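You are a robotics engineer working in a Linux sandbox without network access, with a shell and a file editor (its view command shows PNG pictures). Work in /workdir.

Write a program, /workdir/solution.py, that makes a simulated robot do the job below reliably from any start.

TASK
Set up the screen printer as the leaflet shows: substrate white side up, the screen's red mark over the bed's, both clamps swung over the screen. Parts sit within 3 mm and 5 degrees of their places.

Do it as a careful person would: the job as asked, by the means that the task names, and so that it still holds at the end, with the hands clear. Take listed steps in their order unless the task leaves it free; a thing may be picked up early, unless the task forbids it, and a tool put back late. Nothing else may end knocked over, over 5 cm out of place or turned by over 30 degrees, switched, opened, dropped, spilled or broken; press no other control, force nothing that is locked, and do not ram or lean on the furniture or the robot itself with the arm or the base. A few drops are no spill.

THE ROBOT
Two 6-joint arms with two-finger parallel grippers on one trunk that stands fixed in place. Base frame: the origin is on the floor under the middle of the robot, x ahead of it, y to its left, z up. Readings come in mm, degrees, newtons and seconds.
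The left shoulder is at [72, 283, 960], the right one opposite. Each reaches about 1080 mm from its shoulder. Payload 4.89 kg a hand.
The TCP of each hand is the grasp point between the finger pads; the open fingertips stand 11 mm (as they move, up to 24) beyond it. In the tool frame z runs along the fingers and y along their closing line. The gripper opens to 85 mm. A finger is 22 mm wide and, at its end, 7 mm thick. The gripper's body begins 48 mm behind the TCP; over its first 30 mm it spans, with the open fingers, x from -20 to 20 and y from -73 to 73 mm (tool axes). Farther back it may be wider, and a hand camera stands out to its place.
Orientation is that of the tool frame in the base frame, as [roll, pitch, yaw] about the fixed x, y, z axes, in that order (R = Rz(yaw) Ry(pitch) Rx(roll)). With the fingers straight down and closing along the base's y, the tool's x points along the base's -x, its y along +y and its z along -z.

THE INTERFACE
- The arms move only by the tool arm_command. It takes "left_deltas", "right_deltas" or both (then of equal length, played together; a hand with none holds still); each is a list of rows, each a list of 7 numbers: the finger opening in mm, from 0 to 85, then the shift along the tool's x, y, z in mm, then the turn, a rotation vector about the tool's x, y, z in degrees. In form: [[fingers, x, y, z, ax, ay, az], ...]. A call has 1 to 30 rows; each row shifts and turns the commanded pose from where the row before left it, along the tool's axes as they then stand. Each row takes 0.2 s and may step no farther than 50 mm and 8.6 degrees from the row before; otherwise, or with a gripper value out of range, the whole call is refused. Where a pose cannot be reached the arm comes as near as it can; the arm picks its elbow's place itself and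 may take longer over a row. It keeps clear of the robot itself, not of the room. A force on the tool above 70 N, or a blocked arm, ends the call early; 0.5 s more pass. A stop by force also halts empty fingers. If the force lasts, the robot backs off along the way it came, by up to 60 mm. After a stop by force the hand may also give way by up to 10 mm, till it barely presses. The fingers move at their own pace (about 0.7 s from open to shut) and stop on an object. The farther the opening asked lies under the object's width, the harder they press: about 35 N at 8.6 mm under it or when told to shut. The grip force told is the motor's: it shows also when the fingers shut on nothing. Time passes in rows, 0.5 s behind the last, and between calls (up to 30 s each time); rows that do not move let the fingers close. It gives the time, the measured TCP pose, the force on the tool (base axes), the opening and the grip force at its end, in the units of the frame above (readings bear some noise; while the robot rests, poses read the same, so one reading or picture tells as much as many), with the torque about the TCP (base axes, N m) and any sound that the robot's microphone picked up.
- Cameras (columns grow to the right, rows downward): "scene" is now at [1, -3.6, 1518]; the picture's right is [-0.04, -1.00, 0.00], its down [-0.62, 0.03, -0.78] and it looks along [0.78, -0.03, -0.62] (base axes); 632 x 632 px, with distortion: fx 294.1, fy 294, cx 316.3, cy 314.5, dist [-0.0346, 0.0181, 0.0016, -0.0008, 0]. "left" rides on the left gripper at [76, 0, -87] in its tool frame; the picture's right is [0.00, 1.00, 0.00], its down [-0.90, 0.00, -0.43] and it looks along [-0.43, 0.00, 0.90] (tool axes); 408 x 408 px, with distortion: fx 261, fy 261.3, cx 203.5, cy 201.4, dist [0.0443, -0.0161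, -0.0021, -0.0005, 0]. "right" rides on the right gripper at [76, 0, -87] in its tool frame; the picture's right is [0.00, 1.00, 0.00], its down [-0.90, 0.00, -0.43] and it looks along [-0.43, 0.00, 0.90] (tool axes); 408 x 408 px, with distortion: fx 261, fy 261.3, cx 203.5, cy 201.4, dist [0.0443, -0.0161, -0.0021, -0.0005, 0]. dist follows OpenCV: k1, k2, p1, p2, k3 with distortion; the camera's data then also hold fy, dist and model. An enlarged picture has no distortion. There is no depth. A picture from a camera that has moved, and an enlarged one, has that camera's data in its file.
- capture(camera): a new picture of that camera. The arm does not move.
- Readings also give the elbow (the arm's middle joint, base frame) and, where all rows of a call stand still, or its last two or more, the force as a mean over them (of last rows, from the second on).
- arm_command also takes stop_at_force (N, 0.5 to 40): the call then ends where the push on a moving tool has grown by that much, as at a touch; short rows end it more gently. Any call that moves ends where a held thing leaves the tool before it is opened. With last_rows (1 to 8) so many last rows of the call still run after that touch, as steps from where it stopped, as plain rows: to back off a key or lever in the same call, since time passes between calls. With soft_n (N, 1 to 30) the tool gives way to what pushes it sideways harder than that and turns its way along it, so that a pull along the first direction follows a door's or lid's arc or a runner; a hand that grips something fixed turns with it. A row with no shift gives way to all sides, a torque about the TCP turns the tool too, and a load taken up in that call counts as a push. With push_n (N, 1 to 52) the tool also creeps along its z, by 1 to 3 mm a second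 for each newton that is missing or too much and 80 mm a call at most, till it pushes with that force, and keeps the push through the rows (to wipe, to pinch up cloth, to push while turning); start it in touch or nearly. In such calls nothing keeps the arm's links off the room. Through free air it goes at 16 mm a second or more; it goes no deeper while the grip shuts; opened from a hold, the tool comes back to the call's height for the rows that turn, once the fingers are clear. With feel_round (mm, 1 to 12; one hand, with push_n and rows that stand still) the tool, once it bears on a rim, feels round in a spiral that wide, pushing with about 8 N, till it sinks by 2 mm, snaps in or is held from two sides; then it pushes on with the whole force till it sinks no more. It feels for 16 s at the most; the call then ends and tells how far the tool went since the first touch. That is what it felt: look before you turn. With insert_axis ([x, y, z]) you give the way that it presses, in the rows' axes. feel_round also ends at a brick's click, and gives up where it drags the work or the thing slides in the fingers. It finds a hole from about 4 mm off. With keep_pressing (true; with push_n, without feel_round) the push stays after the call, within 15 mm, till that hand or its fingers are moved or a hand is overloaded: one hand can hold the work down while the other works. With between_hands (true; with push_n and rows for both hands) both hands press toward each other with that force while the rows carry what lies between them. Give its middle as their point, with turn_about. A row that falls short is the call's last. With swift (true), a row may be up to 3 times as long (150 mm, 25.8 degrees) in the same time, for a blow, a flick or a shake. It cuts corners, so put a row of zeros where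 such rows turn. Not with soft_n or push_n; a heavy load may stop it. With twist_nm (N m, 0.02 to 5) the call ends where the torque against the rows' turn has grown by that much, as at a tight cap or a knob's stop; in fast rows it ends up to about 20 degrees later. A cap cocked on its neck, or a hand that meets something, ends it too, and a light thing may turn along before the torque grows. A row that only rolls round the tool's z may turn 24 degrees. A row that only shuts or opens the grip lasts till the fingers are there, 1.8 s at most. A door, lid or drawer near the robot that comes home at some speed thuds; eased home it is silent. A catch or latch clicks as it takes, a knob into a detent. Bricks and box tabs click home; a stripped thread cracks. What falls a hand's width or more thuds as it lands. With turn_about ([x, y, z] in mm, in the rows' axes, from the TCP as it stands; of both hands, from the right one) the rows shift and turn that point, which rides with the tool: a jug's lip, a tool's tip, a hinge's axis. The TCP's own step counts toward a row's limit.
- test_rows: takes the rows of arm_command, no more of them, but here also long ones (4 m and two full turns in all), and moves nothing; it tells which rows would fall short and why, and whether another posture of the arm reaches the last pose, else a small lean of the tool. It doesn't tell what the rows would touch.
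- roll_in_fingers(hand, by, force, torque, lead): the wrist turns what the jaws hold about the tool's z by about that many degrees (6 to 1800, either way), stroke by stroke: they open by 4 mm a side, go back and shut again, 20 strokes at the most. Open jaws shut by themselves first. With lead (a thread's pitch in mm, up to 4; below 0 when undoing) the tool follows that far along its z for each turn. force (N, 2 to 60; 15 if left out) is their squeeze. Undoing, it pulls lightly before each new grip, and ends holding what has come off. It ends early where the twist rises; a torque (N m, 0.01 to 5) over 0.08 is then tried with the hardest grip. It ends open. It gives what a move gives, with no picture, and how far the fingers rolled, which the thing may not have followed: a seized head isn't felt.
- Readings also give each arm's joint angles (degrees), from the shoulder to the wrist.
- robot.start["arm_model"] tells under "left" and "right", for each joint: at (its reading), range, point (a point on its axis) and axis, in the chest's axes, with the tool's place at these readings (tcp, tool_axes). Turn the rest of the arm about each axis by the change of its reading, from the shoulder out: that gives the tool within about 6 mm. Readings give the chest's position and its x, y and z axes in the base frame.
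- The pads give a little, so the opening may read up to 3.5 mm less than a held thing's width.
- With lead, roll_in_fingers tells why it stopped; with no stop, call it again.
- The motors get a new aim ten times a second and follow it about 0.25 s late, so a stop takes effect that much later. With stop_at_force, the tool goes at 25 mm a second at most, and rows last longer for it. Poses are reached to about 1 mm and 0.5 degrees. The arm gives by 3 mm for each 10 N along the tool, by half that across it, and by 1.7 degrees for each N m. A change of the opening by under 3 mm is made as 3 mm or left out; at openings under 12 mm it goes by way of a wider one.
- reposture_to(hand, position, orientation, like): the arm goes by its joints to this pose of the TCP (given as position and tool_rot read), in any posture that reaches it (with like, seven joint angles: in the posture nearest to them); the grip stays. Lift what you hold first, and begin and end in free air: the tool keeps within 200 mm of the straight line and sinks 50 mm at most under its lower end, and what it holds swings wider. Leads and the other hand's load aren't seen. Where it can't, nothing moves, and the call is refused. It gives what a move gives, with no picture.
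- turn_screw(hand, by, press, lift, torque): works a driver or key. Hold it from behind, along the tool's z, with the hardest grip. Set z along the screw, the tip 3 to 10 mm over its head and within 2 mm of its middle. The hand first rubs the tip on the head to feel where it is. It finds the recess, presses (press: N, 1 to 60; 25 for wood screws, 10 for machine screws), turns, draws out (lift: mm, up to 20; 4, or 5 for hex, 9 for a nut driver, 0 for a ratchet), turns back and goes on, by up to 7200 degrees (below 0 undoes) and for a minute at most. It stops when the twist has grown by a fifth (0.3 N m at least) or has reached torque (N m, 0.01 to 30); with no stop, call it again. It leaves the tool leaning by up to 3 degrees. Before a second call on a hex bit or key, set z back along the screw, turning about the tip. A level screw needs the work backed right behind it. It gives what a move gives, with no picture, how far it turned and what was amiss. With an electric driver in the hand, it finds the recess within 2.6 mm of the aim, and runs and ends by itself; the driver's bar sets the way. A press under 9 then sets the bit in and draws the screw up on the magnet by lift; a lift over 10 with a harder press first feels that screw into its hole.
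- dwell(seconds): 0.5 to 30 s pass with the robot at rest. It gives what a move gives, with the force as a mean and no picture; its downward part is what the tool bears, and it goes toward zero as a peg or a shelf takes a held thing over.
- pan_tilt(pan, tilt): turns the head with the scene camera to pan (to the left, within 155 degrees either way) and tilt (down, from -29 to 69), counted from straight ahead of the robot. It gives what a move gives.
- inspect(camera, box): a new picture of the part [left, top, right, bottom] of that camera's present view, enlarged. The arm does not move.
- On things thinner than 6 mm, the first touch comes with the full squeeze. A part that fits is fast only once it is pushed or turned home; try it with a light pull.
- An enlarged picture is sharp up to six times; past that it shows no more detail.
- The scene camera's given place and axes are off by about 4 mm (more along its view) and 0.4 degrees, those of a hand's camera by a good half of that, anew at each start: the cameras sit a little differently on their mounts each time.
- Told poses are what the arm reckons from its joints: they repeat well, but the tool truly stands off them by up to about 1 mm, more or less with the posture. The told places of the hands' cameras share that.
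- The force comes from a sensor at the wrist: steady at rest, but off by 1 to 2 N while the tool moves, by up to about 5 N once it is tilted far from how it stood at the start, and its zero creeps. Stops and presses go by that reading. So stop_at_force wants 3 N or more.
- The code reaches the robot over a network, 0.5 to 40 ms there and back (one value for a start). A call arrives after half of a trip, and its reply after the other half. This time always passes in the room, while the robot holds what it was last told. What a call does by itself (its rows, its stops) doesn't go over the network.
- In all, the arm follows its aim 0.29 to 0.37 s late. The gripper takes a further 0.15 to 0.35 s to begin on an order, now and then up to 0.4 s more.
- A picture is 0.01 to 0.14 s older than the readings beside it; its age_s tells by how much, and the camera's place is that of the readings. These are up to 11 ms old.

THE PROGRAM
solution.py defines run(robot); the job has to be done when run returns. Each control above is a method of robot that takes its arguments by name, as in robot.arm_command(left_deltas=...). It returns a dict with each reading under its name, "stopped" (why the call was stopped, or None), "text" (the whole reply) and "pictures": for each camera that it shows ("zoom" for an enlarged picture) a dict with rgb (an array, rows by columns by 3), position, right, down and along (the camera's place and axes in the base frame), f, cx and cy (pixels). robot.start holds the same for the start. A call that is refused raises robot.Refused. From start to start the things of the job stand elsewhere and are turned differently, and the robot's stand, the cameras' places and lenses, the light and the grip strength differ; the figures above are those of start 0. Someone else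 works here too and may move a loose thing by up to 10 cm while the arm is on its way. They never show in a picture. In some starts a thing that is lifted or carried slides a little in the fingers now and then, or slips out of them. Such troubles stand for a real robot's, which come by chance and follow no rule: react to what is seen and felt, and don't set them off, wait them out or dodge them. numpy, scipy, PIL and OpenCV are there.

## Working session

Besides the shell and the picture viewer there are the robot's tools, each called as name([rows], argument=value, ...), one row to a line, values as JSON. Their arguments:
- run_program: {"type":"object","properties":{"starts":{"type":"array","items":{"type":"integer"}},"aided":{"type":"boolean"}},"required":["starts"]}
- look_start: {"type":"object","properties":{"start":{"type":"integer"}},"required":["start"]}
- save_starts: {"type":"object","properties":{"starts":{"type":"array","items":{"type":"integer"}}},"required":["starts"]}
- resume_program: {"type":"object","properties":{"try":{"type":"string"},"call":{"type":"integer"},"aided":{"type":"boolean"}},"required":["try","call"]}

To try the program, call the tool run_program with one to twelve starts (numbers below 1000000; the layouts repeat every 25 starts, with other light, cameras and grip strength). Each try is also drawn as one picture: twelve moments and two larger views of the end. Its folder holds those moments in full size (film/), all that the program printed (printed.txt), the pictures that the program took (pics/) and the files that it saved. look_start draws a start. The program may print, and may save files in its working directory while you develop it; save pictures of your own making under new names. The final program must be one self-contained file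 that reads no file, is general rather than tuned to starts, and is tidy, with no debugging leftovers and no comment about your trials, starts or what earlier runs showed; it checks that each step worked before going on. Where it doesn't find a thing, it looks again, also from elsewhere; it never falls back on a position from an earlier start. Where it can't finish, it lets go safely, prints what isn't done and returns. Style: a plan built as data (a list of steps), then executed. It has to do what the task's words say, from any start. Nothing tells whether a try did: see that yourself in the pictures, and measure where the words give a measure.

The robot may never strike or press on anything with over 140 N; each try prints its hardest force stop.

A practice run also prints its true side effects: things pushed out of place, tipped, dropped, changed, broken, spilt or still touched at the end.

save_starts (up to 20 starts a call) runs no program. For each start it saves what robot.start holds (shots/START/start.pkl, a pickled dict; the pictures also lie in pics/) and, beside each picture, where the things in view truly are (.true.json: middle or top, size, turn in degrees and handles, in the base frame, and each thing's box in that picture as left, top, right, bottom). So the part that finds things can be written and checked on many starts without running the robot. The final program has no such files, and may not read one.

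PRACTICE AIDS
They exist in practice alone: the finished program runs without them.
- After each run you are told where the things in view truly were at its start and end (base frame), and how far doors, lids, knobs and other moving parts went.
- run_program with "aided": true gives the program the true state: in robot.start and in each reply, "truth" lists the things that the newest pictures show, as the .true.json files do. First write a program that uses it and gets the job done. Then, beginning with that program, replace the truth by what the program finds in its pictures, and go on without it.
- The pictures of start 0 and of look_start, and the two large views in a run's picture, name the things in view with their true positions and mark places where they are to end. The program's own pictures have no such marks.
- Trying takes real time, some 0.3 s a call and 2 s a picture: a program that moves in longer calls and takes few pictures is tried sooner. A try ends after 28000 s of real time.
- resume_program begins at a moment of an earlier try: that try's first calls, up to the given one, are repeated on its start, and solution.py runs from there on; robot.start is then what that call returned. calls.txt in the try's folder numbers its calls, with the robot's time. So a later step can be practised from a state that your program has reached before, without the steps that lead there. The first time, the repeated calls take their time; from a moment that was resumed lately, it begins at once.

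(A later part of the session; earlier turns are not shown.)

```bash
cd /workdir && cat dev/src/30_vision.py dev/src/35_tumbled.py
```

```text
# ------------------------------------------------------------------ vision

BEVEL = 0.55                    # a bevelled edge may show this far from its model


def camera_pose(picture):
    pose = frame(picture['position'])
    axes = np.array([picture['right'], picture['down'], picture['along']]).T
    pose[:3, :3] = Rotation.from_matrix(axes).as_matrix()
    return pose


class View:
    """An undistorted picture and the pose of its camera (x right, y down, z along)."""

    def __init__(self, picture, pose):
        self.pose = pose
        self.f, self.centre = picture['f'], np.array([picture['cx'], picture['cy']])
        self.rgb = cv2.GaussianBlur(picture['rgb'].astype(np.float32), (0, 0), 0.7)
        self.size = len(self.rgb)
        self.gripper = []

    def local(self, points):
        return (points - self.pose[:3, 3]) @ self.pose[:3, :3]

    def pixels(self, local):
        return local[..., :2] / local[..., 2:].clip(1) * self.f + self.centre

    def project(self, points):
        return self.pixels(self.local(points))

    def shows(self, pixels, margin=3):
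        return ((pixels > margin) & (pixels < self.size - 1 - margin)).all(-1)

    def sample(self, pixels):
        return cv2.remap(self.rgb, pixels.astype(np.float32), None, cv2.INTER_LINEAR,
                         borderMode=cv2.BORDER_REPLICATE)

    def tint(self, points, tone):
        return np.log(self.sample(self.project(points)[None])[0] + 12) @ tone

    def in_sight(self, points, bodies):
        """Which points lie in the picture, hidden neither by bodies nor by the gripper."""
        steps = np.r_[1.5:12:1.5, 12:70:3, 70:220:5]
        rays = points[:, None] + unit(self.pose[:3, 3] - points)[:, None] * steps[:, None]
        ahead = self.local(rays)[..., 2] > 30
        hidden = (distance(rays, bodies) < -0.4) | (distance(rays, self.gripper) < 1.5)
        return self.shows(self.project(points)) & ~(hidden & ahead).any(1)


def zoom(robot, camera, lens, pose, point, radius):
    """Takes an enlarged picture of a ball round a point, with a camera that stands at pose."""
    local, size = apply(inverse(pose), point), len(lens['rgb'])
    half = np.clip(lens['f'] * radius * np.linalg.norm(local) / local[2] ** 2, size / 12, size / 2)
    middle = (local[:2] / local[2] * lens['f'] + (lens['cx'], lens['cy'])).clip(half, size - half)
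    box = [int(edge) for edge in (*(middle - half), *(middle + half))]
    return View(robot.inspect(camera=camera, box=box)['pictures']['zoom'], pose)


def edge_fields(view, grid, z, tone, cell):
    """Two maps of edge direction in the level plane at z, with contrast evened out."""
    pixels = view.project(np.dstack([grid, np.full(grid.shape[:2], z)]))
    logs = cv2.GaussianBlur(np.log(view.sample(pixels) + 12), (0, 0), 0.7)
    gx, gy = np.gradient(logs, axis=(0, 1))
    if tone == ANY:
        xx, yy, xy = (gx * gx).mean(2), (gy * gy).mean(2), (gx * gy).mean(2)
        fields = np.dstack([xx - yy, 2 * xy]) / (xx + yy + 0.035 ** 2)[..., None]
    else:
        fields = -np.dstack([gx @ tone, gy @ tone])
        fields /= np.sqrt((fields ** 2).sum(2, keepdims=True) + 0.05 ** 2)
    fields = (fields * view.shows(pixels)[..., None]).astype(np.float32)
    return cv2.GaussianBlur(fields, (0, 0), 0.4 * cell)[::cell, ::cell]


def propose(view, model, centre, extent, count, yaws=None):
    """The likeliest upright poses of a model within `extent` (x, y) of `centre`."""
    cell = int(np.clip(round(model.radius / 25), 1, 4))
    rim = int(model.radius / cell) + 2
    xs, ys = (centre[i] + np.arange(-e, e + 1.0)
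              for i, e in enumerate((np.ceil(np.array(extent) / cell) + rim) * cell))
    grid = np.stack(np.meshgrid(xs, ys, indexing='ij'), -1)
    fields = [edge_fields(view, grid, centre[2] + edge.points[0, 2], edge.tone, cell)
              for edge in model.edges]
    if yaws is None:
        yaws = np.arange(0, model.symmetry or 1, 4.0)
    scores = np.zeros((len(yaws),) + fields[0].shape[:2], np.float32)
    for score, yaw in zip(scores, yaws):
        turn = frame(yaw=yaw)
        for edge, maps in zip(model.edges, fields):
            i, j = (np.round(apply(turn, edge.points)[:, :2] / cell).astype(int) + rim).T
            nx, ny = apply(turn, edge.normals)[:, :2].T
            weights = (nx * nx - ny * ny, 2 * nx * ny) if edge.tone == ANY else (nx, ny)
            for k in range(2):
                kernel = np.zeros((2 * rim + 1, 2 * rim + 1), np.float32)
                np.add.at(kernel, (i, j), weights[k])
                score += cv2.filter2D(maps[..., k], -1, kernel)
    scores = scores[:, rim:-rim, rim:-rim]
    best, turned = scores.max(0), scores.argmax(0)
    spots = grid[::cell, ::cell][rim:-rim, rim:-rim]
    poses = []
    for _ in range(count):
        peak = np.unravel_index(best.argmax(), best.shape)
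        if best[peak] <= 0:
            break
        poses.append(frame((*spots[peak], centre[2]), yaws[turned[peak]]))
        best[np.linalg.norm(spots - spots[peak], axis=2) < max(8, model.radius / 4)] = 0
    return poses


class Matcher:
    """Finds the visible edges of a model in a view, near where a pose puts them."""

    def __init__(self, view, model, edges, pose, bodies=()):
        rows = np.vstack([np.stack(np.broadcast_arrays(e.points, e.normals, e.ways, e.tone), 1)
                          for e in edges])
        seen = view.in_sight(apply(pose, rows[:, 0]), [(pose, model.solids), *bodies])
        self.view, self.share = view, seen.mean()
        self.points, self.normals, self.ways, self.tones = rows[seen].swapaxes(0, 1)

    def match(self, pose, reach):
        """Looks for each edge point up to `reach` mm to either side."""
        view, world = self.view, apply(pose, self.points)
        pixels = view.project(world)
        along = unit(view.project(apply(pose, self.points + 0.1 * self.ways)) - pixels)
        across = along[:, ::-1] * [1, -1]
        outward = view.project(apply(pose, self.points + 0.1 * self.normals)) - pixels
        across *= np.where((outward * across).sum(1) < 0, -1, 1)[:, None]
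        self.scale = view.f / view.local(world)[:, 2].clip(20)
        slopes = np.linspace(-1, 1, 33)
        offsets = slopes * (reach * self.scale[:, None] + 1)
        line = pixels[:, None] + offsets[..., None] * across[:, None]
        inner, outer = (sum(view.sample(line + (side * across + k * along)[:, None])
                            for k in (-1, 0, 1)) / 3 for side in (-0.9, 0.9))
        contrast = np.log(inner + 12) - np.log(outer + 12)
        fitting = (contrast * self.tones[:, None]).sum(2) >= 0.015 * self.tones.any(1)[:, None]
        strength = np.linalg.norm(inner - outer, axis=2)
        peak = np.zeros_like(fitting)
        peak[:, 1:-1] = (strength[:, 1:-1] >= strength[:, :-2]) & (strength[:, 1:-1] > strength[:, 2:])
        merit = strength * (1 - 0.5 * slopes ** 2) * (peak & fitting)
        rows, best = np.arange(len(pixels)), merit.argmax(1)
        self.found = (merit[rows, best] > 6) & (np.linalg.norm(contrast[rows, best], axis=1) > 0.09)
        self.target, self.across = line[rows, best], across

    def misses(self, pose, camera=None):
        """How far (mm) the edges found lie from the model's."""
        camera = self.view.pose if camera is None else camera
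        pixels = self.view.pixels(apply(inverse(camera) @ pose, self.points))
        return (((pixels - self.target) * self.across).sum(1) / self.scale)[self.found]

    def quality(self, pose):
        """The share of the visible edge points that the picture bears out."""
        allowed = (0.25 + 0.5 / self.scale).clip(BEVEL)[self.found]
        return (abs(self.misses(pose)) < allowed).sum() / len(self.points)


def solve(misses, x, spread, noise):
    """Robust least squares; `spread` tells how far each unknown may lie from zero."""
    spread = np.asarray(spread, float)
    free = np.flatnonzero(spread)
    x = x.copy()
    for _ in range(3):
        now = misses(x)
        slope = np.array([(misses(x + 0.01 * np.eye(len(x))[i]) - now) / 0.01 for i in free])
        weights = 1 / (1 + (now / noise) ** 2) / (3 * noise) ** 2
        normal = (slope * weights) @ slope.T + np.diag(spread[free] ** -2)
        x[free] -= np.linalg.solve(normal, (slope * weights) @ now + x[free] / spread[free] ** 2)
    return x


def fit(view, model, edges, pose, spread, reaches, bodies=(), axes=None):
    """Moves a pose, along its own or the given axes, onto the edges. Gives pose and quality."""
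    matcher = Matcher(view, model, edges, pose, bodies)
    if matcher.share < 0.2:
        return pose, 0.0
    axes = pose if axes is None else axes
    rest, x = inverse(axes) @ pose, np.zeros(6)
    for reach in reaches:
        matcher.match(axes @ nudge(x) @ rest, reach)
        x = solve(lambda y: matcher.misses(axes @ nudge(y) @ rest), x, spread, reach / 4)
    pose = axes @ nudge(x) @ rest
    return pose, matcher.quality(pose) * min(1.0, matcher.share / 0.35)


def painted(view, model, pose):
    """How well (0 to 1) the picture shows the model's colour where the pose puts it."""
    if model.paint is None:
        return 1.0
    strength = np.percentile(view.tint(apply(pose, model.paint.points), model.paint.tone), 75)
    return np.clip(strength / model.paint.strength, 0, 1)


def refit(view, model, pose, bodies=(), loose=0.0):
    """Fits a thing that stands upright near pose; its height may be `loose` mm off."""
    spread = (20, 20, loose, loose / 3, loose / 3, 20 if model.symmetry else 0)
    pose, quality = fit(view, model, model.edges, pose, spread, (3.0, 1.5, 1.0), bodies)
    return pose, quality * painted(view, model, pose)


def detect(view, model, centre, extent, count=4, bodies=(), yaws=None, loose=0.0):
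    """Upright poses of a model in a view with their qualities, the best first."""
    found = [refit(view, model, pose, bodies, loose)
             for pose in propose(view, model, centre, extent, count, yaws)]
    return sorted(found, key=lambda sighting: -sighting[1])


def best_of(sightings):
    return max(sightings, key=lambda sighting: sighting[1], default=(None, 0.0))



# ------------------------------------------- parts that lie any which way

DIRECTIONS = np.arange(0, 180, 15)
OUTLOOKS = unit(np.random.default_rng(0).normal(size=(500, 3))).astype(np.float32)
FREE, LEVEL = (1, 1, 1, 1, 1, 1), (1, 1, 0, 0, 0, 1)    # how a guess may shift and turn


@lru_cache(maxsize=None)
def ridges(model):
    """Points on all edges of a model: place, direction, both faces' normals, and sharpness."""
    rows, axes, spacing = [], np.eye(3), model.radius / 6
    for solid in model.solids:
        centre, half = np.array(solid[:3]), np.array(solid[3:6])
        if solid[6]:
            for angle in np.arange(0, 360, 15):
                left, out, right = (frame(yaw=angle + k)[:3, 0] for k in (-7.5, 0, 7.5))
                rim = centre + half * out
                rows += [(rim + half * end, np.cross(UP, out), out, end, 1) for end in (UP, -UP)]
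                rows += [(rim + half * UP * k, UP, left, right, 0)
                         for k in np.linspace(-0.8, 0.8, int(half[2] / 2))]
            continue
        for i, first, second in product(range(3), (-1, 1), (-1, 1)):
            along, a, b = axes[i], first * axes[i - 1], second * axes[i - 2]
            count = int(2 * half[i] / spacing)
            rows += [(centre + half * (a + b + along * ((2 * k + 1) / count - 1)), along, a, b, 1)
                     for k in range(count)]
    outside = [(frame(), model.solids)]
    rows = [row for row in rows
            if min(distance(row[0] + np.array([row[2] - row[3] / 4, row[3] - row[2] / 4]), outside)) > 0.4]
    for edge in model.prints:
        rows += [(point, np.cross(UP, normal), UP, UP, 1)
                 for point, normal in zip(edge.points[::3], edge.normals[::3])]
    return [np.array(column, np.float32) for column in zip(*rows)]


@lru_cache(maxsize=None)
def exposed(model):
    """For each of the OUTLOOKS, which points of `ridges` are not hidden by the model itself."""
    rays = ridges(model)[0][:, None] + OUTLOOKS[:, None, None] * np.geomspace(3, 40, 12)[:, None]
    return (distance(rays, [(frame(), model.solids)]) > -1.5).all(2)


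def flanks(model, eye):
    """The edges below a model's upper faces that show from an eye in the model's frame."""
    points, ways, first, second, sharp = ridges(model)
    a, b = (dot(eye - points, normals) > 0 for normals in (first, second))
    shown = np.where(sharp, a | b, a ^ b) & (np.maximum(first, second)[:, 2] < 0.5)
    return Edge(points[shown], (first + second)[shown], ways[shown], ANY)


class EdgeMap:
    """How far each pixel of a view lies from the next edge, for each direction of edges."""

    def __init__(self, view):
        logs = cv2.GaussianBlur(np.log(view.rgb + 12), (0, 0), 1.0)
        gy, gx = np.gradient(logs, axis=(0, 1))
        channel = (gx ** 2 + gy ** 2).argmax(2)[..., None]
        gx, gy = (1000 * np.take_along_axis(g, channel, 2)[..., 0] for g in (gx, gy))
        edges = cv2.Canny(gx.astype(np.int16), gy.astype(np.int16), 18, 36, L2gradient=True) > 0
        runs = np.degrees(np.arctan2(gy, gx)) + 90
        self.view, self.gaps = view, np.stack([
            cv2.distanceTransform(np.uint8(~edges | (abs(wrap(runs - way, 180)) > 16)), cv2.DIST_L2, 3)
            for way in DIRECTIONS])

    def support(self, model, poses, slack):
        """For each pose, how many of its edge points are borne out, and how many should show."""
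        points, ways, first, second, sharp = ridges(model)
        local = (inverse(self.view.pose) @ poses).astype(np.float32)
        x, y, z = np.moveaxis(local[:, :3, :3] @ points.T + local[:, :3, 3:], 1, 0)
        dx, dy, dz = np.moveaxis(local[:, :3, :3] @ ways.T, 1, 0)
        eye = -np.einsum('nij,ni->nj', local[:, :3, :3], local[:, :3, 3])
        a, b = (eye @ normals.T > dot(points, normals) for normals in (first, second))
        dx, dy = dx - dz * x / z, dy - dz * y / z
        shown = np.where(sharp, a | b, a ^ b) & exposed(model)[(eye @ OUTLOOKS.T).argmax(1)]
        shown = shown * np.hypot(dx, dy).clip(max=1)
        way = np.rint(np.degrees(np.arctan2(dy, dx)) / 15).astype(int) % len(DIRECTIONS)
        column, row = (np.rint(k / z * self.view.f + centre).astype(int).clip(0, self.view.size - 1)
                       for k, centre in zip((x, y), self.view.centre))
        gap = self.gaps[way, row, column] * z / self.view.f
        return dot(shown, 1 / (1 + (gap / slack) ** 2)), shown.sum(1)


def jolted(model, poses, spread, random):
    """Poses shifted and turned at random about the model's middle, along the base's axes."""
    change = random.normal(size=(len(poses), 6)) * spread * random.uniform(0.2, 1, (len(poses), 1))
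    turn = Rotation.from_rotvec(change[:, 3:], degrees=True).as_matrix()
    moved = poses.copy()
    moved[:, :3, :3] = turn @ poses[:, :3, :3]
    moved[:, :3, 3] += change[:, :3] + (poses - moved)[:, :3, :3] @ model.middle
    return moved


def climb(views, model, poses, freedom, coarse, bodies=()):
    """Lets guesses wander onto the edges in all views; gives the best one and its quality."""
    maps, random = [EdgeMap(view) for view in views], np.random.default_rng(0)

    def merit(guesses, slack):
        found, shown = sum(np.array(edges.support(model, guesses, slack)) for edges in maps)
        found *= distance(guesses[:, :3] @ (*model.middle, 1), bodies) > 1
        return found - 0.4 * shown, found / shown

    poses, count = np.array(poses), 400
    for slack in np.geomspace(coarse, 0.6, 30):
        poses = poses[np.argsort(-merit(poses, slack)[0])[:count]]
        spread = slack * np.array(freedom) * np.repeat([1, 60 / model.radius], 3)
        tries = np.concatenate([poses] + [jolted(model, poses, spread, random) for _ in range(10)])
        best = merit(tries, slack)[0].reshape(11, -1).argmax(0)
        poses = tries.reshape(11, -1, 4, 4)[best, np.arange(len(poses))]
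        count = int(count * 0.93)
    merits, qualities = merit(poses, 0.8)
    return poses[merits.argmax()], qualities[merits.argmax()]


def resting(model, axes, tip):
    """The pose of a part over the origin when it lies tipped about the y of `axes`."""
    turned = frame(lean=tip) @ inverse(axes)
    x, _, z = apply(turned, model.skin).T
    return frame((-(x.min() + x.max()) / 2, 0, -z.min())) @ turned


def laid_flat(model, pose, floors):
    """The pose nearest to a given one in which a part lies flat at one of the heights."""
    axis = pose[:3, abs(pose[2, :3]).argmax()]
    turn = np.degrees(np.arccos(min(abs(axis[2]), 1))) * unit(np.cross(axis * axis[2], UP))
    about = frame(apply(pose, model.middle))
    flat = about @ nudge((0, 0, 0, *turn)) @ inverse(about) @ pose
    return raised(flat, min(floors - apply(flat, model.skin)[:, 2].min(), key=abs))


def right_way_round(views, model, pose):
    """A pose or its upside-down twin, whichever has the part's blue where the views show blue."""
    heights, inner = model.skin[:, 2], model.middle + 0.9 * (model.skin - model.middle)
    signs = np.where((model.blue[0] < heights) & (heights < model.blue[1]), 1, -1)

    def agreement(guess):
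        return sum(signs * (view.tint(apply(guess, inner), BLUE).clip(0, 0.7) - 0.35)
                   @ view.in_sight(apply(guess, model.skin), [(guess, model.solids)])
                   for view in views)

    return max(pose, pose @ frame(UP * model.height, lean=180), key=agreement)


def guesses_at(model, lying, foot, eye, floors, count=10000):
    """Poses of a part on the line from an eye to `foot`, lying or propped up on the floors."""
    random = np.random.default_rng(0)
    propped = random.random(count) < 0.5
    heights = random.choice(floors, count) + propped * random.uniform(0, 25, count)
    spots = on_line(foot, eye, heights + apply(lying, model.middle)[2])
    spots[:, :2] += random.normal(size=(count, 2)) * (4 + model.radius / 6)
    tilts = random.normal(size=(count, 3)) * (14, 14, 0) * propped[:, None]
    spins = random.uniform(0, 360, (count, 1)) * UP
    turned = Rotation.from_rotvec(tilts, degrees=True) * Rotation.from_rotvec(spins, degrees=True)
    poses = np.tile(frame(), (count, 1, 1))
    poses[:, :3, :3] = turned.as_matrix() @ lying[:3, :3]
    poses[:, :3, 3] = spots - poses[:, :3, :3] @ model.middle
    return poses


def find_tumbled(views, model, foot, eye, floors, bodies):
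    """The pose of a part that the eye sees in front of `foot`, however it lies; and its quality."""
    rivals = []
    for yaw, tip in model.rests:
        guesses = guesses_at(model, resting(model, frame(yaw=yaw), tip), foot, eye, floors)
        pose, _ = climb(views, model, guesses, FREE, 1.5 + model.radius / 20, bodies)
        rivals.append(right_way_round(views, model, pose) if model.blue else pose)
    pose, quality = climb(views, model, rivals * 10, FREE, 0.8, bodies)
    if not model.symmetry:
        pose = pose @ frame(yaw=np.degrees(np.arctan2(pose[2, 1], pose[2, 0])))
    flat, as_flat = climb(views, model, [laid_flat(model, pose, floors)] * 30, LEVEL, 1.5, bodies)
    if as_flat > quality - 0.05:
        return flat, as_flat
    return raised(pose, max(0, floors.min() - apply(pose, model.skin)[:, 2].min())), quality
```

```bash
cd /workdir && cat dev/src/40_arm.py dev/src/50_bench.py
```

```text
# ---------------------------------------------------------------- the arms

# A hand's frame lies at the TCP, with z up along the gripper and x away from its camera.
TOOL_AXES = np.diag([-1.0, 1.0, -1.0, 1.0])
HAND_SOLIDS = [block(44, 150, 46, 100), post(42, 95, 242), post(62, 180, 300),
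               block(42, 42, 78, 120, (-84, 0)), block(30, 44, 90, 142, (48, 0))]
UPPER_ARM, FOREARM, WRIST_LINK, WRIST_OFFSET, WRIST_TO_TCP = 425, 392, 100, 134, 242
WIDE_OPEN, ROWS_PER_CALL = 85.0, 30
MOTOR_STEP = np.array([1, 1, 1, 0.5, 0.5, 0.5])


class Trouble(Exception):
    """Something did not go as planned."""


def hand_pose(position, angles):
    pose = frame(position)
    pose[:3, :3] = Rotation.from_euler('xyz', angles, degrees=True).as_matrix()
    return pose @ TOOL_AXES


def tip_length(opening):
    return np.interp(opening, (16, 28, 42, 55, 70, 85), (24.4, 23.8, 22.2, 20, 16.4, 11))


def fingers(opening):
    tip = -tip_length(opening)
    return [block(length, width, tip + bottom, tip + top, (0, side * (opening / 2 + middle)))
            for length, width, bottom, top, middle in
            ((22, 7, 0, 10, 3.5), (22, 13, 10, 38, 6.5), (40, 32, 38, 62, 14))
            for side in (-1, 1)]


@lru_cache(maxsize=None)
def tip_skin(opening):
    return skin(fingers(opening)[:2])


@lru_cache(maxsize=None)
def gripper_skin(opening):
    return skin(fingers(opening) + HAND_SOLIDS)


class Arm:
    """One arm with its gripper and camera. All poses are those of the hand's frame."""

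    def __init__(self, robot, side):
        self.robot, self.side, self.sign = robot, side, 1 if side == 'left' else -1
        self.reading = robot.start
        self.base = self.reading['chest position'] + np.dot(
            self.reading['arm_model'][side]['point'][0], self.reading['chest axes'])
        self.rest = frame(self.base + (340, 100 * self.sign, 120))
        self.lens = robot.start['pictures'][side]
        self.mount = inverse(self.pose) @ camera_pose(self.lens)
        self.opening = WIDE_OPEN    # as last asked for
        self.bed = None             # the bed, as this arm's own readings place it

    def read(self, name):
        return self.reading[f'{self.side}_{name}']

    @property
    def pose(self):
        return hand_pose(self.read('position'), self.read('tool_rot'))

    @property
    def parked(self):
        return apart(self.pose, self.rest) < 20

    def holds(self, width):
        return self.opening < width and -4.5 < self.read('opening') - width < 2.5

    def posture(self, poses):
        """Elbow's bend (0: out of reach), wrist's roll, arm's bearing, forearm over the TCP."""
        x, y, z, tcp = np.moveaxis(poses[..., :3, :], -1, 0)
        wrist = tcp + WRIST_TO_TCP * z - self.base
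        ahead, aside = wrist[..., 0], wrist[..., 1]
        bearing = np.arctan2(aside, ahead) + self.sign * np.arcsin(
            np.minimum(1.0, WRIST_OFFSET / np.hypot(ahead, aside)))
        out = np.stack([np.cos(bearing), np.sin(bearing), 0 * bearing], -1)
        link = unit(z[..., 2:] * out - dot(z, out)[..., None] * UP)
        joint = wrist - WRIST_LINK * link
        span = dot(joint, out) ** 2 + joint[..., 2] ** 2
        cosine = (span - UPPER_ARM ** 2 - FOREARM ** 2) / (2 * UPPER_ARM * FOREARM)
        bend, roll = np.arccos(np.clip(cosine, -1, 1)), np.arctan2(-dot(link, y), dot(link, x))
        return *np.degrees([bend, roll, bearing]), (joint + self.base - tcp)[..., 2]

    def strain(self, poses):
        """How awkward poses are for the arm; infinite if they cannot well be reached."""
        bend, roll, _, height = self.posture(poses)
        stretch = np.interp(bend, (13, 24, 45), (30, 8, 0))
        wind = np.interp(abs(roll), (0, 165, 173), (0, 1.6, 18))
        able = (13 < bend) & (bend < 150) & (abs(roll) < 173) & (height > 105)
        return np.where(able, stretch + wind, np.inf)

    def path(self, start, goal, step=30.0, turn=7.0):
        """Poses on the straight way to goal, rolling the way that the wrist allows."""
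        ends = []
        for pose in (start, goal):
            _, roll, bearing, _ = self.posture(pose)
            yaw = roll + bearing + wrap(heading(pose) - roll - bearing)
            ends.append(np.r_[pose[:3, 3], change_of(frame(yaw=-yaw) @ pose)[3:], yaw])
        change = ends[1] - ends[0]
        count = max(np.linalg.norm(change[:3]) / step,
                    (np.linalg.norm(change[3:6]) + abs(change[6])) / turn)
        return [frame(x[:3], x[6]) @ nudge((0, 0, 0, *x[3:6]))
                for x in np.linspace(*ends, int(count) + 2)[1:]]

    def play(self, rows, **options):
        """Plays rows of shift and turn; tells whether they ended at an awaited touch."""
        rows = [[float(value) for value in (self.opening, *row)] for row in rows]
        for first in range(0, len(rows), ROWS_PER_CALL):
            self.reading = self.robot.arm_command(
                **{f'{self.side}_deltas': rows[first:first + ROWS_PER_CALL]}, **options)
            stopped = self.reading['stopped']
            if stopped and ('as was asked' in stopped or 'feel_round' in options):
                return True
            if stopped:
                raise Trouble(stopped)
        return False

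    def follow(self, poses, **options):
        tools = [pose @ TOOL_AXES for pose in (self.pose, *poses, poses[-1])]
        return self.play([change_of(inverse(a) @ b) for a, b in zip(tools, tools[1:])], **options)

    def move(self, goal, step=30.0, **options):
        """Goes to the pose nearest to goal that lies whole motor steps from the present one."""
        here, tool = np.r_[self.read('position'), self.read('tool_rot')], goal @ TOOL_AXES
        angles = Rotation.from_matrix(tool[:3, :3]).as_euler('xyz', degrees=True)
        change = np.r_[tool[:3, 3] - here[:3], wrap(angles - here[3:])]
        there = here + np.round(change / MOTOR_STEP) * MOTOR_STEP
        return self.follow(self.path(self.pose, hand_pose(there[:3], there[3:]), step), **options)

    def feel(self, goal, force=5.0, step=1.5):
        """Moves slowly to goal; tells whether it touched something first."""
        return self.move(goal, step, stop_at_force=force)

    def ease(self, goal):
        """Moves to goal through what should be free air."""
        if self.feel(goal, 8.0, 5.0):
            raise Trouble('the hand met something on its way')

    def settle(self, goal):
        """Comes down onto goal in short steps, each taking up what the last one missed."""
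        for height in (4, 2, 0):
            if self.feel(raised(goal, height), 8.0, 3.0):
                return

    def feel_round(self, width):
        """Lets the held thing search for its hole, pressing straight down."""
        down = -(self.pose @ TOOL_AXES)[2, :3]
        self.play([np.zeros(6)] * 2, push_n=8.0, feel_round=width, insert_axis=down.tolist())

    def set_fingers(self, opening):
        self.opening = float(np.clip(opening, 0, WIDE_OPEN))
        self.play([np.zeros(6)] * 2)

    def look(self, point, radius):
        """An enlarged picture from the hand's camera of what lies round a point."""
        view = zoom(self.robot, self.side, self.lens, self.pose @ self.mount, point, radius)
        view.gripper = [(self.pose, fingers(round(self.read('opening'))))]
        return view


# --------------------------------------------------------------- the bench

WORK_HEIGHT = 750               # where the search for the bed begins
HEAD_TURNS = ((0, 42), (18, 42), (-18, 42), (0, 33), (0, 52))
HANDY = np.array([650, 0])      # where both arms work with ease
HOVER = 105                     # a hand first looks from this far above where it grips
SURE = 0.6                      # from this quality on, a fit counts as a sighting
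TUMBLED_SURE = 0.68             # the same, where the part may lie any which way
CELL = 2.0                      # of the map of the table top
PARTS = {NEST: 1, SUBSTRATE: 1, SPACER: 4, SCREEN: 1, SQUEEGEE: 1, POT: 1}


@dataclass(eq=False)
class Thing:
    model: Model
    pose: np.ndarray
    tumbled: bool = False       # whether it may lie otherwise than upright on the table

    @property
    def middle(self):
        return apply(self.pose, self.model.middle)


def bodies(things):
    return [(thing.pose, thing.model.solids) for thing in things]


def clearance(points, things, enough=12.0, headroom=0.0):
    """The gap between points and things, but for what lies `headroom` below all points."""
    gap, floor = enough, points[:, 2].min() - headroom
    for thing in things:
        local = apply(inverse(thing.pose), points)
        near = (np.linalg.norm(local[:, :2], axis=1) < thing.model.radius + enough) & (
            local[:, 2] < thing.model.height + enough)
        if near.any():
            solids = [s for s in thing.model.solids
                      if thing.tumbled or thing.pose[2, 3] + s[2] + s[5] > floor]
            gap = min(gap, distance(points[near], [(thing.pose, solids)]).min())
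    return gap


class Bench:
    """What is known of the table top, and how the arms get about over it."""

    def __init__(self, robot):
        self.robot = robot
        self.arms = [Arm(robot, side) for side in ('left', 'right')]
        self.lens = self.head = None        # the head's camera and its pose
        self.bed = self.table = None
        self.fixed, self.clamps, self.placed, self.loose = [], {}, {}, []
        self.cells = self.map = None        # points of the table top, and their log colours
        self.last_map = {}                  # for each model, the last map that showed all of it
        self.refuted = []                   # things that a hand's camera did not find where seen
        self.tried = []                     # the grips tried so far: arm and hand

    def others(self, thing=None):
        things = chain(self.fixed, self.clamps.values(), self.placed.values(), self.loose)
        return [other for other in things if other is not thing]

    # Getting about

    def passable(self, arm, stations, load=(), gap=4.0):
        points = np.vstack([gripper_skin(round(arm.opening)), *load])
        way = [pose for a, b in zip(stations, stations[1:]) for pose in arm.path(a, b, 15, 6)]
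        return all(arm.posture(pose)[0] > 8 for pose in way) and all(
            clearance(apply(pose, points), self.others(), gap + 1, gap) > gap for pose in way)

    def travel(self, arm, goal, load=()):
        """Moves by the first clear way; `load` holds the skin of a carried thing."""
        for other in self.arms:
            if other is not arm:
                self.park(other)
        start = arm.pose
        for rise in (0, 40):
            top = max(start[2, 3], goal[2, 3]) + rise
            first, last = (frame((*-80 * unit(pose[:2, 3] - arm.base[:2]), top - pose[2, 3])) @ pose
                           for pose in (start, goal))
            for vias in ([], [first], [last], [first, last]):
                stations = [start, *vias, goal]
                if self.passable(arm, stations, load):
                    arm.follow([pose for a, b in zip(stations, stations[1:])
                                for pose in arm.path(a, b, 25 if load else 40)])
                    return
        raise Trouble('there is no clear way for the arm')

    def park(self, arm):
        if not arm.parked:
            clear = frame((*-60 * unit(arm.pose[:2, 3] - arm.base[:2]), 60)) @ arm.pose
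            arm.follow(arm.path(arm.pose, clear, 40) + arm.path(clear, arm.rest, 45))

    def arm_for(self, point):
        return min(self.arms, key=lambda arm: np.linalg.norm(arm.base - point))

    def viewpoints(self, arm, point, height):
        """Takes the hand to one pose after another from which it points at a spot."""
        bearing = np.degrees(np.arctan2(*(point - arm.base)[1::-1]))
        for roll in (0, 90, -90, 45, -45, 135, -135):
            for lean in range(0, 50, 5):
                stand = frame(point, bearing, lean) @ frame((0, 0, height), roll)
                if arm.strain(stand) < 6 and clearance(
                        apply(stand, gripper_skin(WIDE_OPEN)), self.others()) > 8:
                    arm.opening = WIDE_OPEN
                    self.travel(arm, stand)
                    yield stand
                    break

    # Finding the printer

    def head_view(self, point, radius):
        for arm in self.arms:
            self.park(arm)
        return zoom(self.robot, 'scene', self.lens, self.head, point, radius)

    def find_printer(self):
        """Finds the bed and the leaflet, and sets all three cameras true against the bed."""
        view, seen = self.find_bed()
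        self.stand_printer(view, seen)
        for arm in self.arms:
            self.calibrate(arm)
        left, right = (arm.bed for arm in self.arms)
        bed = left @ nudge(change_of(inverse(left) @ right) / 2)
        matcher, change = Matcher(view, BED, BED.edges, seen), np.zeros(6)
        matcher.match(seen, 1.5)
        for noise in (5, 2, 0.5, 0.5):
            change = solve(lambda x: matcher.misses(bed, view.pose @ nudge(x)), change,
                           (3, 3, 0, 0.5, 0.5, 0.5), noise)
        self.head = view.pose = view.pose @ nudge(change)
        self.stand_printer(view, bed)

    def find_bed(self):
        for pan, tilt in HEAD_TURNS:
            self.robot.pan_tilt(pan=pan, tilt=tilt)
            self.lens = self.robot.capture(camera='scene')['pictures']['scene']
            self.head = camera_pose(self.lens)
            middle = on_line(self.head[:3, 3], apply(self.head, UP), WORK_HEIGHT)
            view = self.head_view(middle, 440)
            for rise in (0, 25, -25):
                for pose, quality in detect(view, BED, middle + rise * UP, (200, 250), 2,
                                            yaws=np.arange(-32, 33, 4.0), loose=10):
                    if quality > 0.42:
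                        return view, refit(view, BED, frame(pose[:3, 3], heading(pose)))[0]
        raise Trouble('the printer bed was not found')

    def stand_printer(self, view, bed):
        """Notes the bed and all that goes with it: table, clamps and leaflet."""
        self.bed, self.table = bed, frame(bed[:3, 3] - BED_THICKNESS * UP, heading(bed))
        self.clamps = {side: Thing(CLAMP, bed @ frame((*at, 0))) for side, at in PIVOTS.items()}
        self.cells = apply(self.table, np.mgrid[-330:330:CELL, -420:420:CELL, :1].T[0])
        sightings = detect(view, LEAFLET, apply(self.table, (250, 0, 0)), (125, 250), 3,
                           yaws=np.arange(-30, 31, 1.0))
        self.fixed = [Thing(BED, bed), Thing(TABLE, self.table)] + [
            Thing(LEAFLET, pose @ frame((-7, 0, 0))) for pose, q in sightings[:1] if q > 0.4]

    def calibrate(self, arm):
        """Finds the hand camera's true seat and the bed together, from three sides and a touch."""
        matchers, middle, clamps = [], self.bed[:3, 3], bodies(self.clamps.values())
        for _ in self.viewpoints(arm, middle, 125):
            view = arm.look(middle, 140)
            pose, quality = best_of(
                fit(view, BED, BED.marks, rough, (4, 4, 4, 1, 1, 1), (3, 2, 1, 0.6), clamps)
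                for rise in range(-24, 25, 8)
                for rough, _ in detect(view, BED, middle + rise * UP, (35, 35), 1, clamps,
                                       [heading(self.bed)], loose=4))
            if quality > SURE:
                matchers.append(Matcher(view, BED, BED.marks, pose, clamps))
                matchers[-1].match(pose, 0.6)
            if len(matchers) == 3:
                break
        else:
            raise Trouble(f'the {arm.side} hand camera did not find the bed')

        def adjust(bed, height_spread):
            def misses(x):
                return np.concatenate([m.misses(bed @ nudge(x[6:]), m.view.pose @ nudge(x[:6]))
                                       for m in matchers])
            x, spread = np.zeros(12), (3, 3, 3, .5, .5, .5, 20, 20, height_spread, .1, .1, 3)
            for noise in (3, 1, 0.3, 0.15, 0.15):
                x = solve(misses, x, spread, noise)
            return nudge(x[:6]), bed @ nudge(x[6:])

        _, bed = adjust(self.bed, 20)
        correction, arm.bed = adjust(raised(bed, self.touch(arm, apply(bed, (-52, 0, 0)))), 0.15)
        arm.mount = arm.mount @ correction

    def touch(self, arm, spot):
        """Touches a level spot with shut fingers; gives how much higher it is than thought."""
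        for stand in self.viewpoints(arm, spot, HOVER):
            tips = apply(stand, tip_skin(0))
            lowest = tips[tips[:, 2] < tips[:, 2].min() + 0.1].mean(0)
            down = frame(spot - lowest) @ stand
            arm.opening = 0.0
            arm.move(raised(down, 30), 15.0)
            arm.ease(raised(down, 10))
            felt = arm.feel(raised(down, -8), 4.0)
            error = apply(arm.pose, tip_skin(0))[:, 2].min() - spot[2]
            arm.move(raised(down, HOVER))
            if felt:
                return error
        raise Trouble('the bed was not felt where it was seen')

    # Finding the parts

    def missing(self, model):
        return PARTS[model] - sum(thing.model is model for thing in self.others())

    def at_station(self, point):
        x, y, _ = apply(inverse(self.bed), point)
        return -250 < x < 330 and abs(y) < 350

    def admit(self, model, pose, tumbled=False):
        """Takes a sighting for a loose part, if it lies where one could."""
        thing = Thing(model, pose, tumbled)
        core = apply(pose, model.middle + 0.7 * (model.skin - model.middle))
        if self.missing(model) and self.at_station(thing.middle) and clearance(
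                core, self.others()) > -tumbled:
            self.loose.append(thing)

    def refute(self, thing):
        if thing in self.loose:
            self.loose.remove(thing)
            self.refuted.append(thing)

    def survey(self):
        """Finds the parts that stand on the table, with the head's camera."""
        middles = [apply(self.table, (10, y, 0)) for y in (165, -165)]
        views = [self.head_view(middle, 240) for middle in middles]
        self.loose = [thing for thing in self.loose if not thing.tumbled and any(
            refit(view, thing.model, thing.pose, bodies(self.others(thing)))[1] > SURE
            for view in views)]
        found = [(quality, model, pose) for model in PARTS if self.missing(model)
                 for view, middle in zip(views, middles)
                 for pose, quality in detect(view, model, middle, (280, 210), 4 * PARTS[model] + 4)]
        for quality, model, pose in sorted(found, key=lambda sighting: -sighting[0]):
            if quality > SURE and all(apart(pose, thing.pose) > 20 for thing in self.refuted):
                self.admit(model, pose)
        whole = self.head_view(self.table[:3, 3], 480)
        self.map = np.log(whole.sample(whole.project(self.cells)) + 12)
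        self.last_map.update({model: self.map for model in PARTS if not self.missing(model)})

    def bare(self):
        """Which cells of the map show the table round the bed, and nothing on it."""
        colours = cv2.medianBlur(self.map, 5)
        off = np.linalg.norm(self.cells - self.table[:3, 3], axis=2)
        change = colours - np.median(colours[off < 220], axis=0)
        shade = change.mean(2)
        alike = (abs(shade) < 0.5) & (abs(change - shade[..., None]).max(2) < 0.09)
        alike = cv2.morphologyEx(np.uint8(alike), cv2.MORPH_OPEN, np.ones((5, 5), np.uint8))
        labels = cv2.connectedComponents(alike)[1]
        return (labels > 0) & np.isin(labels, labels[off < 170])

    def free_places(self, thing):
        """Poses on the bare table where a thing can be set down."""
        room = CELL * cv2.distanceTransform(np.pad(np.uint8(self.bare()), 1), cv2.DIST_L2, 3)
        room, spots = room[1:-1:15, 1:-1:15].ravel(), self.cells[::15, ::15].reshape(-1, 3)
        radius = thing.model.radius
        merit = room.clip(max=radius + 55) - 0.06 * np.linalg.norm(spots[:, :2] - HANDY, axis=1)
        best = [spots[i] for i in np.argsort(-merit) if room[i] > 0.6 * radius + 14][:24]
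        places = (frame(spot, yaw) for spot in best for yaw in range(0, 360, 30))
        return [place for place in places if clearance(
            apply(raised(place, 1), thing.model.skin), self.others(thing)) > 10]

    def changes(self, model):
        """Spots where something has turned up since all parts of a kind were last seen."""
        change = cv2.GaussianBlur(self.map - self.last_map.get(model, self.map), (0, 0), 1.0)
        changed = (abs(change - np.median(change, axis=(0, 1))).max(2) > 0.2) & ~self.bare()
        density = cv2.GaussianBlur(np.float32(changed), (0, 0), 0.6 * model.radius / CELL)
        spots = []
        while density.max() > 0.12 and len(spots) < 8:
            spots.append(self.cells[np.unravel_index(density.argmax(), density.shape)])
            density[np.linalg.norm(self.cells - spots[-1], axis=2) < 2 * model.radius + 15] = 0
        return spots

    def strays(self, model):
        """Patches of about a part's size on the bare table that no known thing accounts for."""
        count, labels = cv2.connectedComponents(np.uint8(~self.bare()))
        patches = (self.cells[labels == label] for label in range(1, count))
        spots = [patch.mean(0) for patch in patches
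                 if 1 < len(patch) * (CELL / model.radius) ** 2 < 12]
        return [spot for spot in spots if self.floor_seen(spot, 8) < spot[2] + 9][:6]

    def floor_seen(self, foot, margin=0.1):
        """The height at which the head's line of sight to a spot on the table meets a thing."""
        heights = foot[2] + np.arange(0, 80, 0.5)
        hit = distance(on_line(foot, self.head[:3, 3], heights), bodies(self.others())) < margin
        return heights[hit].max(initial=foot[2])

    def search(self, model):
        """Looks for missing parts with a hand's camera: at likely spots, then all over."""
        eye = self.head[:3, 3]
        feet = [on_line(eye, thing.middle, self.table[2, 3])
                for thing in self.refuted if thing.model is model]
        for foot in filter(self.at_station, feet + self.changes(model) + self.strays(model)):
            floors = np.array([self.table[2, 3], self.bed[2, 3], self.floor_seen(foot)])
            spot = on_line(foot, eye, floors[-1] + 12)
            arm = self.arm_for(spot)
            views = [arm.look(spot, 1.3 * model.radius + 35)
                     for _ in islice(self.viewpoints(arm, spot, 120), 2)]
            if len(views) == 2:
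                pose, quality = find_tumbled(views, model, foot, eye, floors, bodies(self.others()))
                if quality > TUMBLED_SURE:
                    self.admit(model, pose, tumbled=True)
            if not self.missing(model):
                return
        for y, x in product((250, 85, -85, -250), (-130, 130)):
            spot = apply(self.table, (x, y, 0))
            arm = self.arm_for(spot)
            for _ in islice(self.viewpoints(arm, spot, 200), 1):
                for pose, quality in detect(arm.look(spot, 200), model, spot, (140, 130), 6):
                    if quality > SURE:
                        self.admit(model, pose)
            if not self.missing(model):
                return
```

```bash
cd /workdir && cat dev/src/60_planner.py dev/src/70_handling.py
```

```text
# ------------------------------------------------------- choosing the grip

LEANS = (0, 8, -8, 15, -15, 22, -22, 28, -28, 33, -33, 38, -38, 43, -43)
RIGHTING_LEANS = (36, 28, -54, -62)     # a quarter turn leads from one pair to the other
AWKWARD = 20                            # from this cost on, a way by the table is weighed
TIP_GAP = 2.5                           # the least room under the fingertips


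@dataclass
class Grip:
    cost: float
    width: float
    opening: float              # of the fingers, before and after
    grasp: np.ndarray           # the hand, in the thing's frame
    rest: np.ndarray            # the thing, in the frame of the place where it is set down


@dataclass
class Carry:
    """One arm takes a thing by a grip and brings it to a goal."""
    cost: float
    arm: Arm
    thing: Thing
    grip: Grip
    goal: np.ndarray
    held: np.ndarray = None     # the thing, in the hand's frame


@lru_cache(maxsize=None)
def pinch(width, low, top, lean):
    """A leaning hand with its fingertips at `low` and what bears of its pads over the origin."""
    pad = apply(frame(lean=lean), [(x, 0, z - tip_length(width))
                                   for x in range(-11, 12, 2) for z in range(38)])
    lift = low - pad[:, 2].min()
    return frame((-pad[pad[:, 2] + lift <= top, 0].mean(), 0, lift), lean=lean)


def level_grips(hold, axes, rest):
    """Grips that leave a thing lying as it does; `axes` has its y along the closing line."""
    for lean, shift, room, rise in product(LEANS, (0, 0.5, -0.5, 1, -1), (14, 7), (0, 0.4)):
        low = hold.low + rise * (hold.top - hold.low)
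        grasp = axes @ frame((shift * hold.play, 0, 0)) @ pinch(hold.width, low, hold.top, lean)
        cost = hold.cost + 0.25 * abs(lean) + 8 * abs(shift) + (14 - room) + 100 * rise
        yield Grip(cost, hold.width, min(hold.width + room, WIDE_OPEN), grasp, rest)


def righting_grips(model, hold, axes, tip):
    """Grips that turn a tipped thing a quarter toward upright, or else only move it."""
    lying = resting(model, axes, tip)
    length, _, height = np.ptp(apply(lying, model.skin), axis=0)
    low = max(TIP_GAP, height - 28)
    for lean, room in product(RIGHTING_LEANS, (14, 7)):
        after = wrap(tip - np.copysign(90, lean))
        if abs(after) < abs(tip):
            rest = resting(model, axes, after)
            hand = rest @ inverse(lying) @ pinch(hold.width, low, height, lean)
            hand = raised(hand, max(0, TIP_GAP - apply(hand, tip_skin(hold.width))[:, 2].min()))
            yield Grip(hold.cost + 14 - room, hold.width, min(hold.width + room, WIDE_OPEN),
                       inverse(rest) @ hand, rest)
    for yaw, width, side in ((0, hold.width, length), (90, length, hold.width)):
        if width < WIDE_OPEN - 4:
            yield from level_grips(Hold(width, low, height, (), min(0.6 * side, 18), cost=60),
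                                   inverse(lying) @ frame(yaw=yaw), lying)


def grips(thing):
    model = thing.model
    for hold in model.holds:
        for yaw in hold.yaws:
            axes = frame((*hold.at, 0), yaw)
            x, y, z = (thing.pose @ axes)[2, :3]
            tip = 90 * round(np.degrees(np.arctan2(x, z)) / 90)
            if tip == 0 and abs(y) < 0.6:
                yield from level_grips(hold, axes, frame())
            elif abs(y) < (0.6 if model.symmetry else 0.1):
                yield from righting_grips(model, hold, axes, tip)


def elbow_room(hand, grip, things):
    """The gap round the gripper while it grips or lets go at a pose."""
    points = np.vstack([gripper_skin(grip.opening), tip_skin(grip.width)])
    return clearance(apply(hand, points), things)


def effort(arm, hands):
    return np.maximum(arm.strain(hands), arm.strain(raised(hands, HOVER)))


def plan_carry(bench, thing, places, allowed=lambda arm, grip: True):
    """The easiest way for one arm to bring a thing to one of the places, or None."""
    things, known, best, least = bench.others(thing), {}, None, np.inf

    def cramped(hand, grip):
        key = (*hand.round(2).flat, grip.opening)
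        if key not in known:
            gap = elbow_room(hand, grip, things)
            known[key] = 0.12 * (12 - gap) ** 2 if gap > 1.5 else np.inf
        return known[key]

    for grip, arm in product(sorted(grips(thing), key=lambda grip: grip.cost), bench.arms):
        if grip.cost >= least or not places:
            break
        start, goals = thing.pose @ grip.grasp, np.array(places) @ grip.rest
        repeats = sum(other is arm and apart(hand, start) < 12 and twist(hand, start) < 35
                      for other, hand in bench.tried)
        ends = effort(arm, goals @ grip.grasp)
        cost = grip.cost + effort(arm, start) + 15 * repeats
        if cost + ends.min() < least and allowed(arm, grip):
            cost += cramped(start, grip)
            for k in np.argsort(ends):
                if cost + ends[k] >= least:
                    break
                total = cost + ends[k] + cramped(goals[k] @ grip.grasp, grip)
                if total < least:
                    best, least = Carry(total, arm, thing, grip, goals[k]), total
    return best


def cheapest(carries):
    return min(filter(None, carries), key=lambda carry: carry.cost, default=None)


def plan_move(bench, parts, places):
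    """The next carry for one of the parts, and whether it leads to a place or just to the table."""
    tumbled = [part for part in parts if part.tumbled]
    direct = None if tumbled else cheapest(plan_carry(bench, part, places) for part in parts)
    if direct and direct.cost < AWKWARD:
        return direct, True
    detour = cheapest(plan_carry(bench, part, bench.free_places(part)) for part in tumbled or parts)
    if direct and detour:
        onward = plan_carry(bench, Thing(detour.thing.model, detour.goal), places)
        if onward and detour.cost + onward.cost + AWKWARD / 2 < direct.cost:
            return detour, False
    return direct or detour or plan_room(bench, (tumbled or parts)[0]), direct is not None


def plan_room(bench, part):
    """A carry that takes the nearest loose neighbour away from a part that cannot be gripped."""
    def gap(thing):
        return distance(part.middle, bodies([thing])) - part.model.radius

    for thing in sorted(bench.loose, key=gap):
        if thing is not part and gap(thing) < 70:
            places = [place for place in bench.free_places(thing)
                      if gap(Thing(thing.model, place)) > 70]
            carry = plan_carry(bench, thing, places)
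            if carry:
                return carry
    raise Trouble(f'the {part.model.name} cannot be gripped where it lies')


# ---------------------------------------------------------- handling things

SQUEEZE = 9.0                   # the fingers are told to shut this much under a thing's width
LIKELY = 0.42                   # the least quality of a look at a thing between the fingers
SLIDE_DOUBT = (0.04, 0, 0.01, 0, 0.01, 0)   # the quality that a slide must gain, by mm and degree
CARRY_HEIGHT = 55               # over the table: clear of any loose part


def sight(bench, arm, thing, pose):
    """Looks for a thing near a pose with the hand's camera; notes where it is, if it is seen."""
    model, others = thing.model, bodies(bench.others(thing))
    view = arm.look(apply(pose, model.middle), model.radius + 22)
    if thing.tumbled:
        pose, quality = climb([view], model, [pose] * 20, LEVEL, 1.0)
    else:
        yaws = heading(pose) + np.arange(-model.symmetry / 2, model.symmetry / 2 + 1, 3)
        spread = (2, 2, 0.5, 0.3, 0.3, 2 if model.symmetry else 0)
        rough, first = best_of([refit(view, model, pose, others)] + detect(
            view, model, pose[:3, 3], (model.leeway, model.leeway), 3, others, yaws))
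        pose, second = fit(view, model, model.marks, rough, spread, (1.5, 0.8, 0.5), others)
        quality = np.sqrt(first * second)
    if quality > SURE:
        thing.pose = pose
    return quality > SURE


def take_hold(bench, carry):
    """Comes down on a thing, looking twice on the way, and shuts the fingers on it."""
    arm, thing, grip = carry.arm, carry.thing, carry.grip

    def aim():
        expected = thing.pose
        if not sight(bench, arm, thing, expected):
            bench.refute(thing)
            raise Trouble(f'the {thing.model.name} is not where it was')
        if twist(thing.pose, expected) > 15:
            raise Trouble(f'the {thing.model.name} has been turned')
        hand = thing.pose @ grip.grasp
        if arm.strain(hand) == np.inf or elbow_room(hand, grip, bench.others(thing)) < 0.7:
            raise Trouble(f'the fingers have no room at the {thing.model.name}')
        return hand

    hand = thing.pose @ grip.grasp
    bench.tried.append((arm, hand))
    above = 12 + (apply(thing.pose, thing.model.skin)[:, 2].max()
                  - apply(hand, tip_skin(grip.width))[:, 2].min())
    arm.opening = grip.opening
    bench.travel(arm, raised(hand, HOVER))
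    arm.ease(drawn_back(aim(), above))
    hand = aim()
    arm.ease(drawn_back(hand, above - 6))
    if arm.feel(drawn_back(hand, 2), 5.0, 3.0) or arm.feel(hand):
        raise Trouble(f'the fingers met something at the {thing.model.name}')
    arm.set_fingers(grip.width - SQUEEZE)
    carry.held = inverse(arm.pose) @ thing.pose
    if not arm.holds(grip.width):
        raise Trouble(f'the fingers did not close on the {thing.model.name}')


def measure_grip(carry):
    """Looks how the thing lies in the hand now; it may have slid or swung between the pads."""
    arm, model = carry.arm, carry.thing.model
    before = arm.pose @ carry.held
    view = arm.look(apply(before, model.middle), model.radius + 16)
    edges = model.marks + [flanks(model, apply(inverse(before), view.pose[:3, 3]))]
    pads = frame(apply(arm.pose, (0, 0, 5 - tip_length(carry.grip.width))), heading(arm.pose))

    def fitted(slide, spread):
        start = pads @ nudge(slide) @ inverse(pads) @ before
        pose, quality = fit(view, model, edges, start, spread, (2, 1, 0.6, 0.5), axes=pads)
        slide = change_of(inverse(pads) @ pose @ inverse(before) @ pads)
        return pose, quality - abs(slide) @ SLIDE_DOUBT

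    pose, quality = fitted(np.zeros(6), (0.4, 1, 0.7, 1, 0.7, 1))
    if quality < 0.88:
        slid, better = best_of(
            fitted((x, 0, z, 0, swing, 0), (1, 1, 3, 1, 4, 1))
            for x, z, swing in product((0, 3, -3), (0, -2.5, -5, -7.5, -10), (0, 6, -6, 12, -12)))
        if better > quality + 0.1:
            pose, quality = slid, better
    if quality < LIKELY:
        raise Trouble(f'the {model.name} is not seen in the fingers')
    carry.held = inverse(arm.pose) @ pose


def bring(bench, carry, height):
    """Carries the held thing, no higher than it needs to be, to `height` above its goal."""
    arm, thing = carry.arm, carry.thing
    load, hand = [apply(carry.held, thing.model.skin)], carry.goal @ inverse(carry.held)
    level = max(bench.table[2, 3] + CARRY_HEIGHT, carry.goal[2, 3] + height)
    for level in level + np.arange(0, 70, 10):
        first, last = (raised(pose, max(15, level - apply(pose, load[0])[:, 2].min()))
                       for pose in (arm.pose, hand))
        if bench.passable(arm, [first, last], load, gap=11.0):
            break
    arm.move(first, 12.0)
    bench.travel(arm, last, load)
    if last[2, 3] - hand[2, 3] > height + 1:
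        arm.ease(raised(hand, height))


def set_down(bench, carry):
    """Stands the held thing on the table, by feel."""
    bring(bench, carry, 15)
    carry.arm.feel(raised(carry.goal @ inverse(carry.held), -5), 4.0)


def seat(bench, carry, depth):
    """Lowers the held thing by feel into a place `depth` deep."""
    arm, name = carry.arm, carry.thing.model.name
    bring(bench, carry, depth + 16)
    slack = max(1.8, depth - 20)
    for attempt in range(4):
        measure_grip(carry)
        hand = carry.goal @ inverse(carry.held)
        if arm.strain(hand) == np.inf or elbow_room(hand, carry.grip, bench.others()) < -0.5:
            raise Trouble(f'the {name} has shifted too far in the fingers')
        arm.settle(raised(hand, depth + 2))
        arm.feel(raised(hand, -2))
        if arm.pose[2, 3] - hand[2, 3] > slack:
            arm.feel_round(2.5 + attempt)
        if arm.pose[2, 3] - hand[2, 3] <= slack:
            return
        arm.move(raised(hand, depth + 12), 5.0)
    raise Trouble(f'the {name} does not go in')


def let_go(arm, opening):
    arm.set_fingers(opening)
    arm.move(drawn_back(arm.pose, 25), 6.0)
    arm.move(raised(arm.pose, HOVER - 25))


def transfer(bench, carry, depth=None):
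    """Moves a loose part into a place `depth` deep, or onto the table; else it puts it back."""
    arm, thing = carry.arm, carry.thing
    take_hold(bench, carry)
    bench.loose.remove(thing)
    bench.refuted.clear()
    try:
        if depth is None:
            set_down(bench, carry)
        else:
            seat(bench, carry, depth)
    except Trouble:
        if arm.holds(carry.grip.width):
            carry.goal = thing.pose
            set_down(bench, carry)
            let_go(arm, carry.grip.opening)
        raise
    let_go(arm, carry.grip.opening)


def withdraw(bench):
    """Parks both arms; whatever one still holds is first lowered onto what is below."""
    for arm in bench.arms:
        if not arm.parked:
            if arm.read('opening') > arm.opening + 3:
                arm.feel(raised(arm.pose, WORK_HEIGHT - 20 - arm.pose[2, 3]), 4.0, 3.0)
            arm.set_fingers(arm.read('opening') + 8)
            arm.move(raised(arm.pose, max(0, WORK_HEIGHT + 140 - arm.pose[2, 3])), 12.0)
            bench.park(arm)
```

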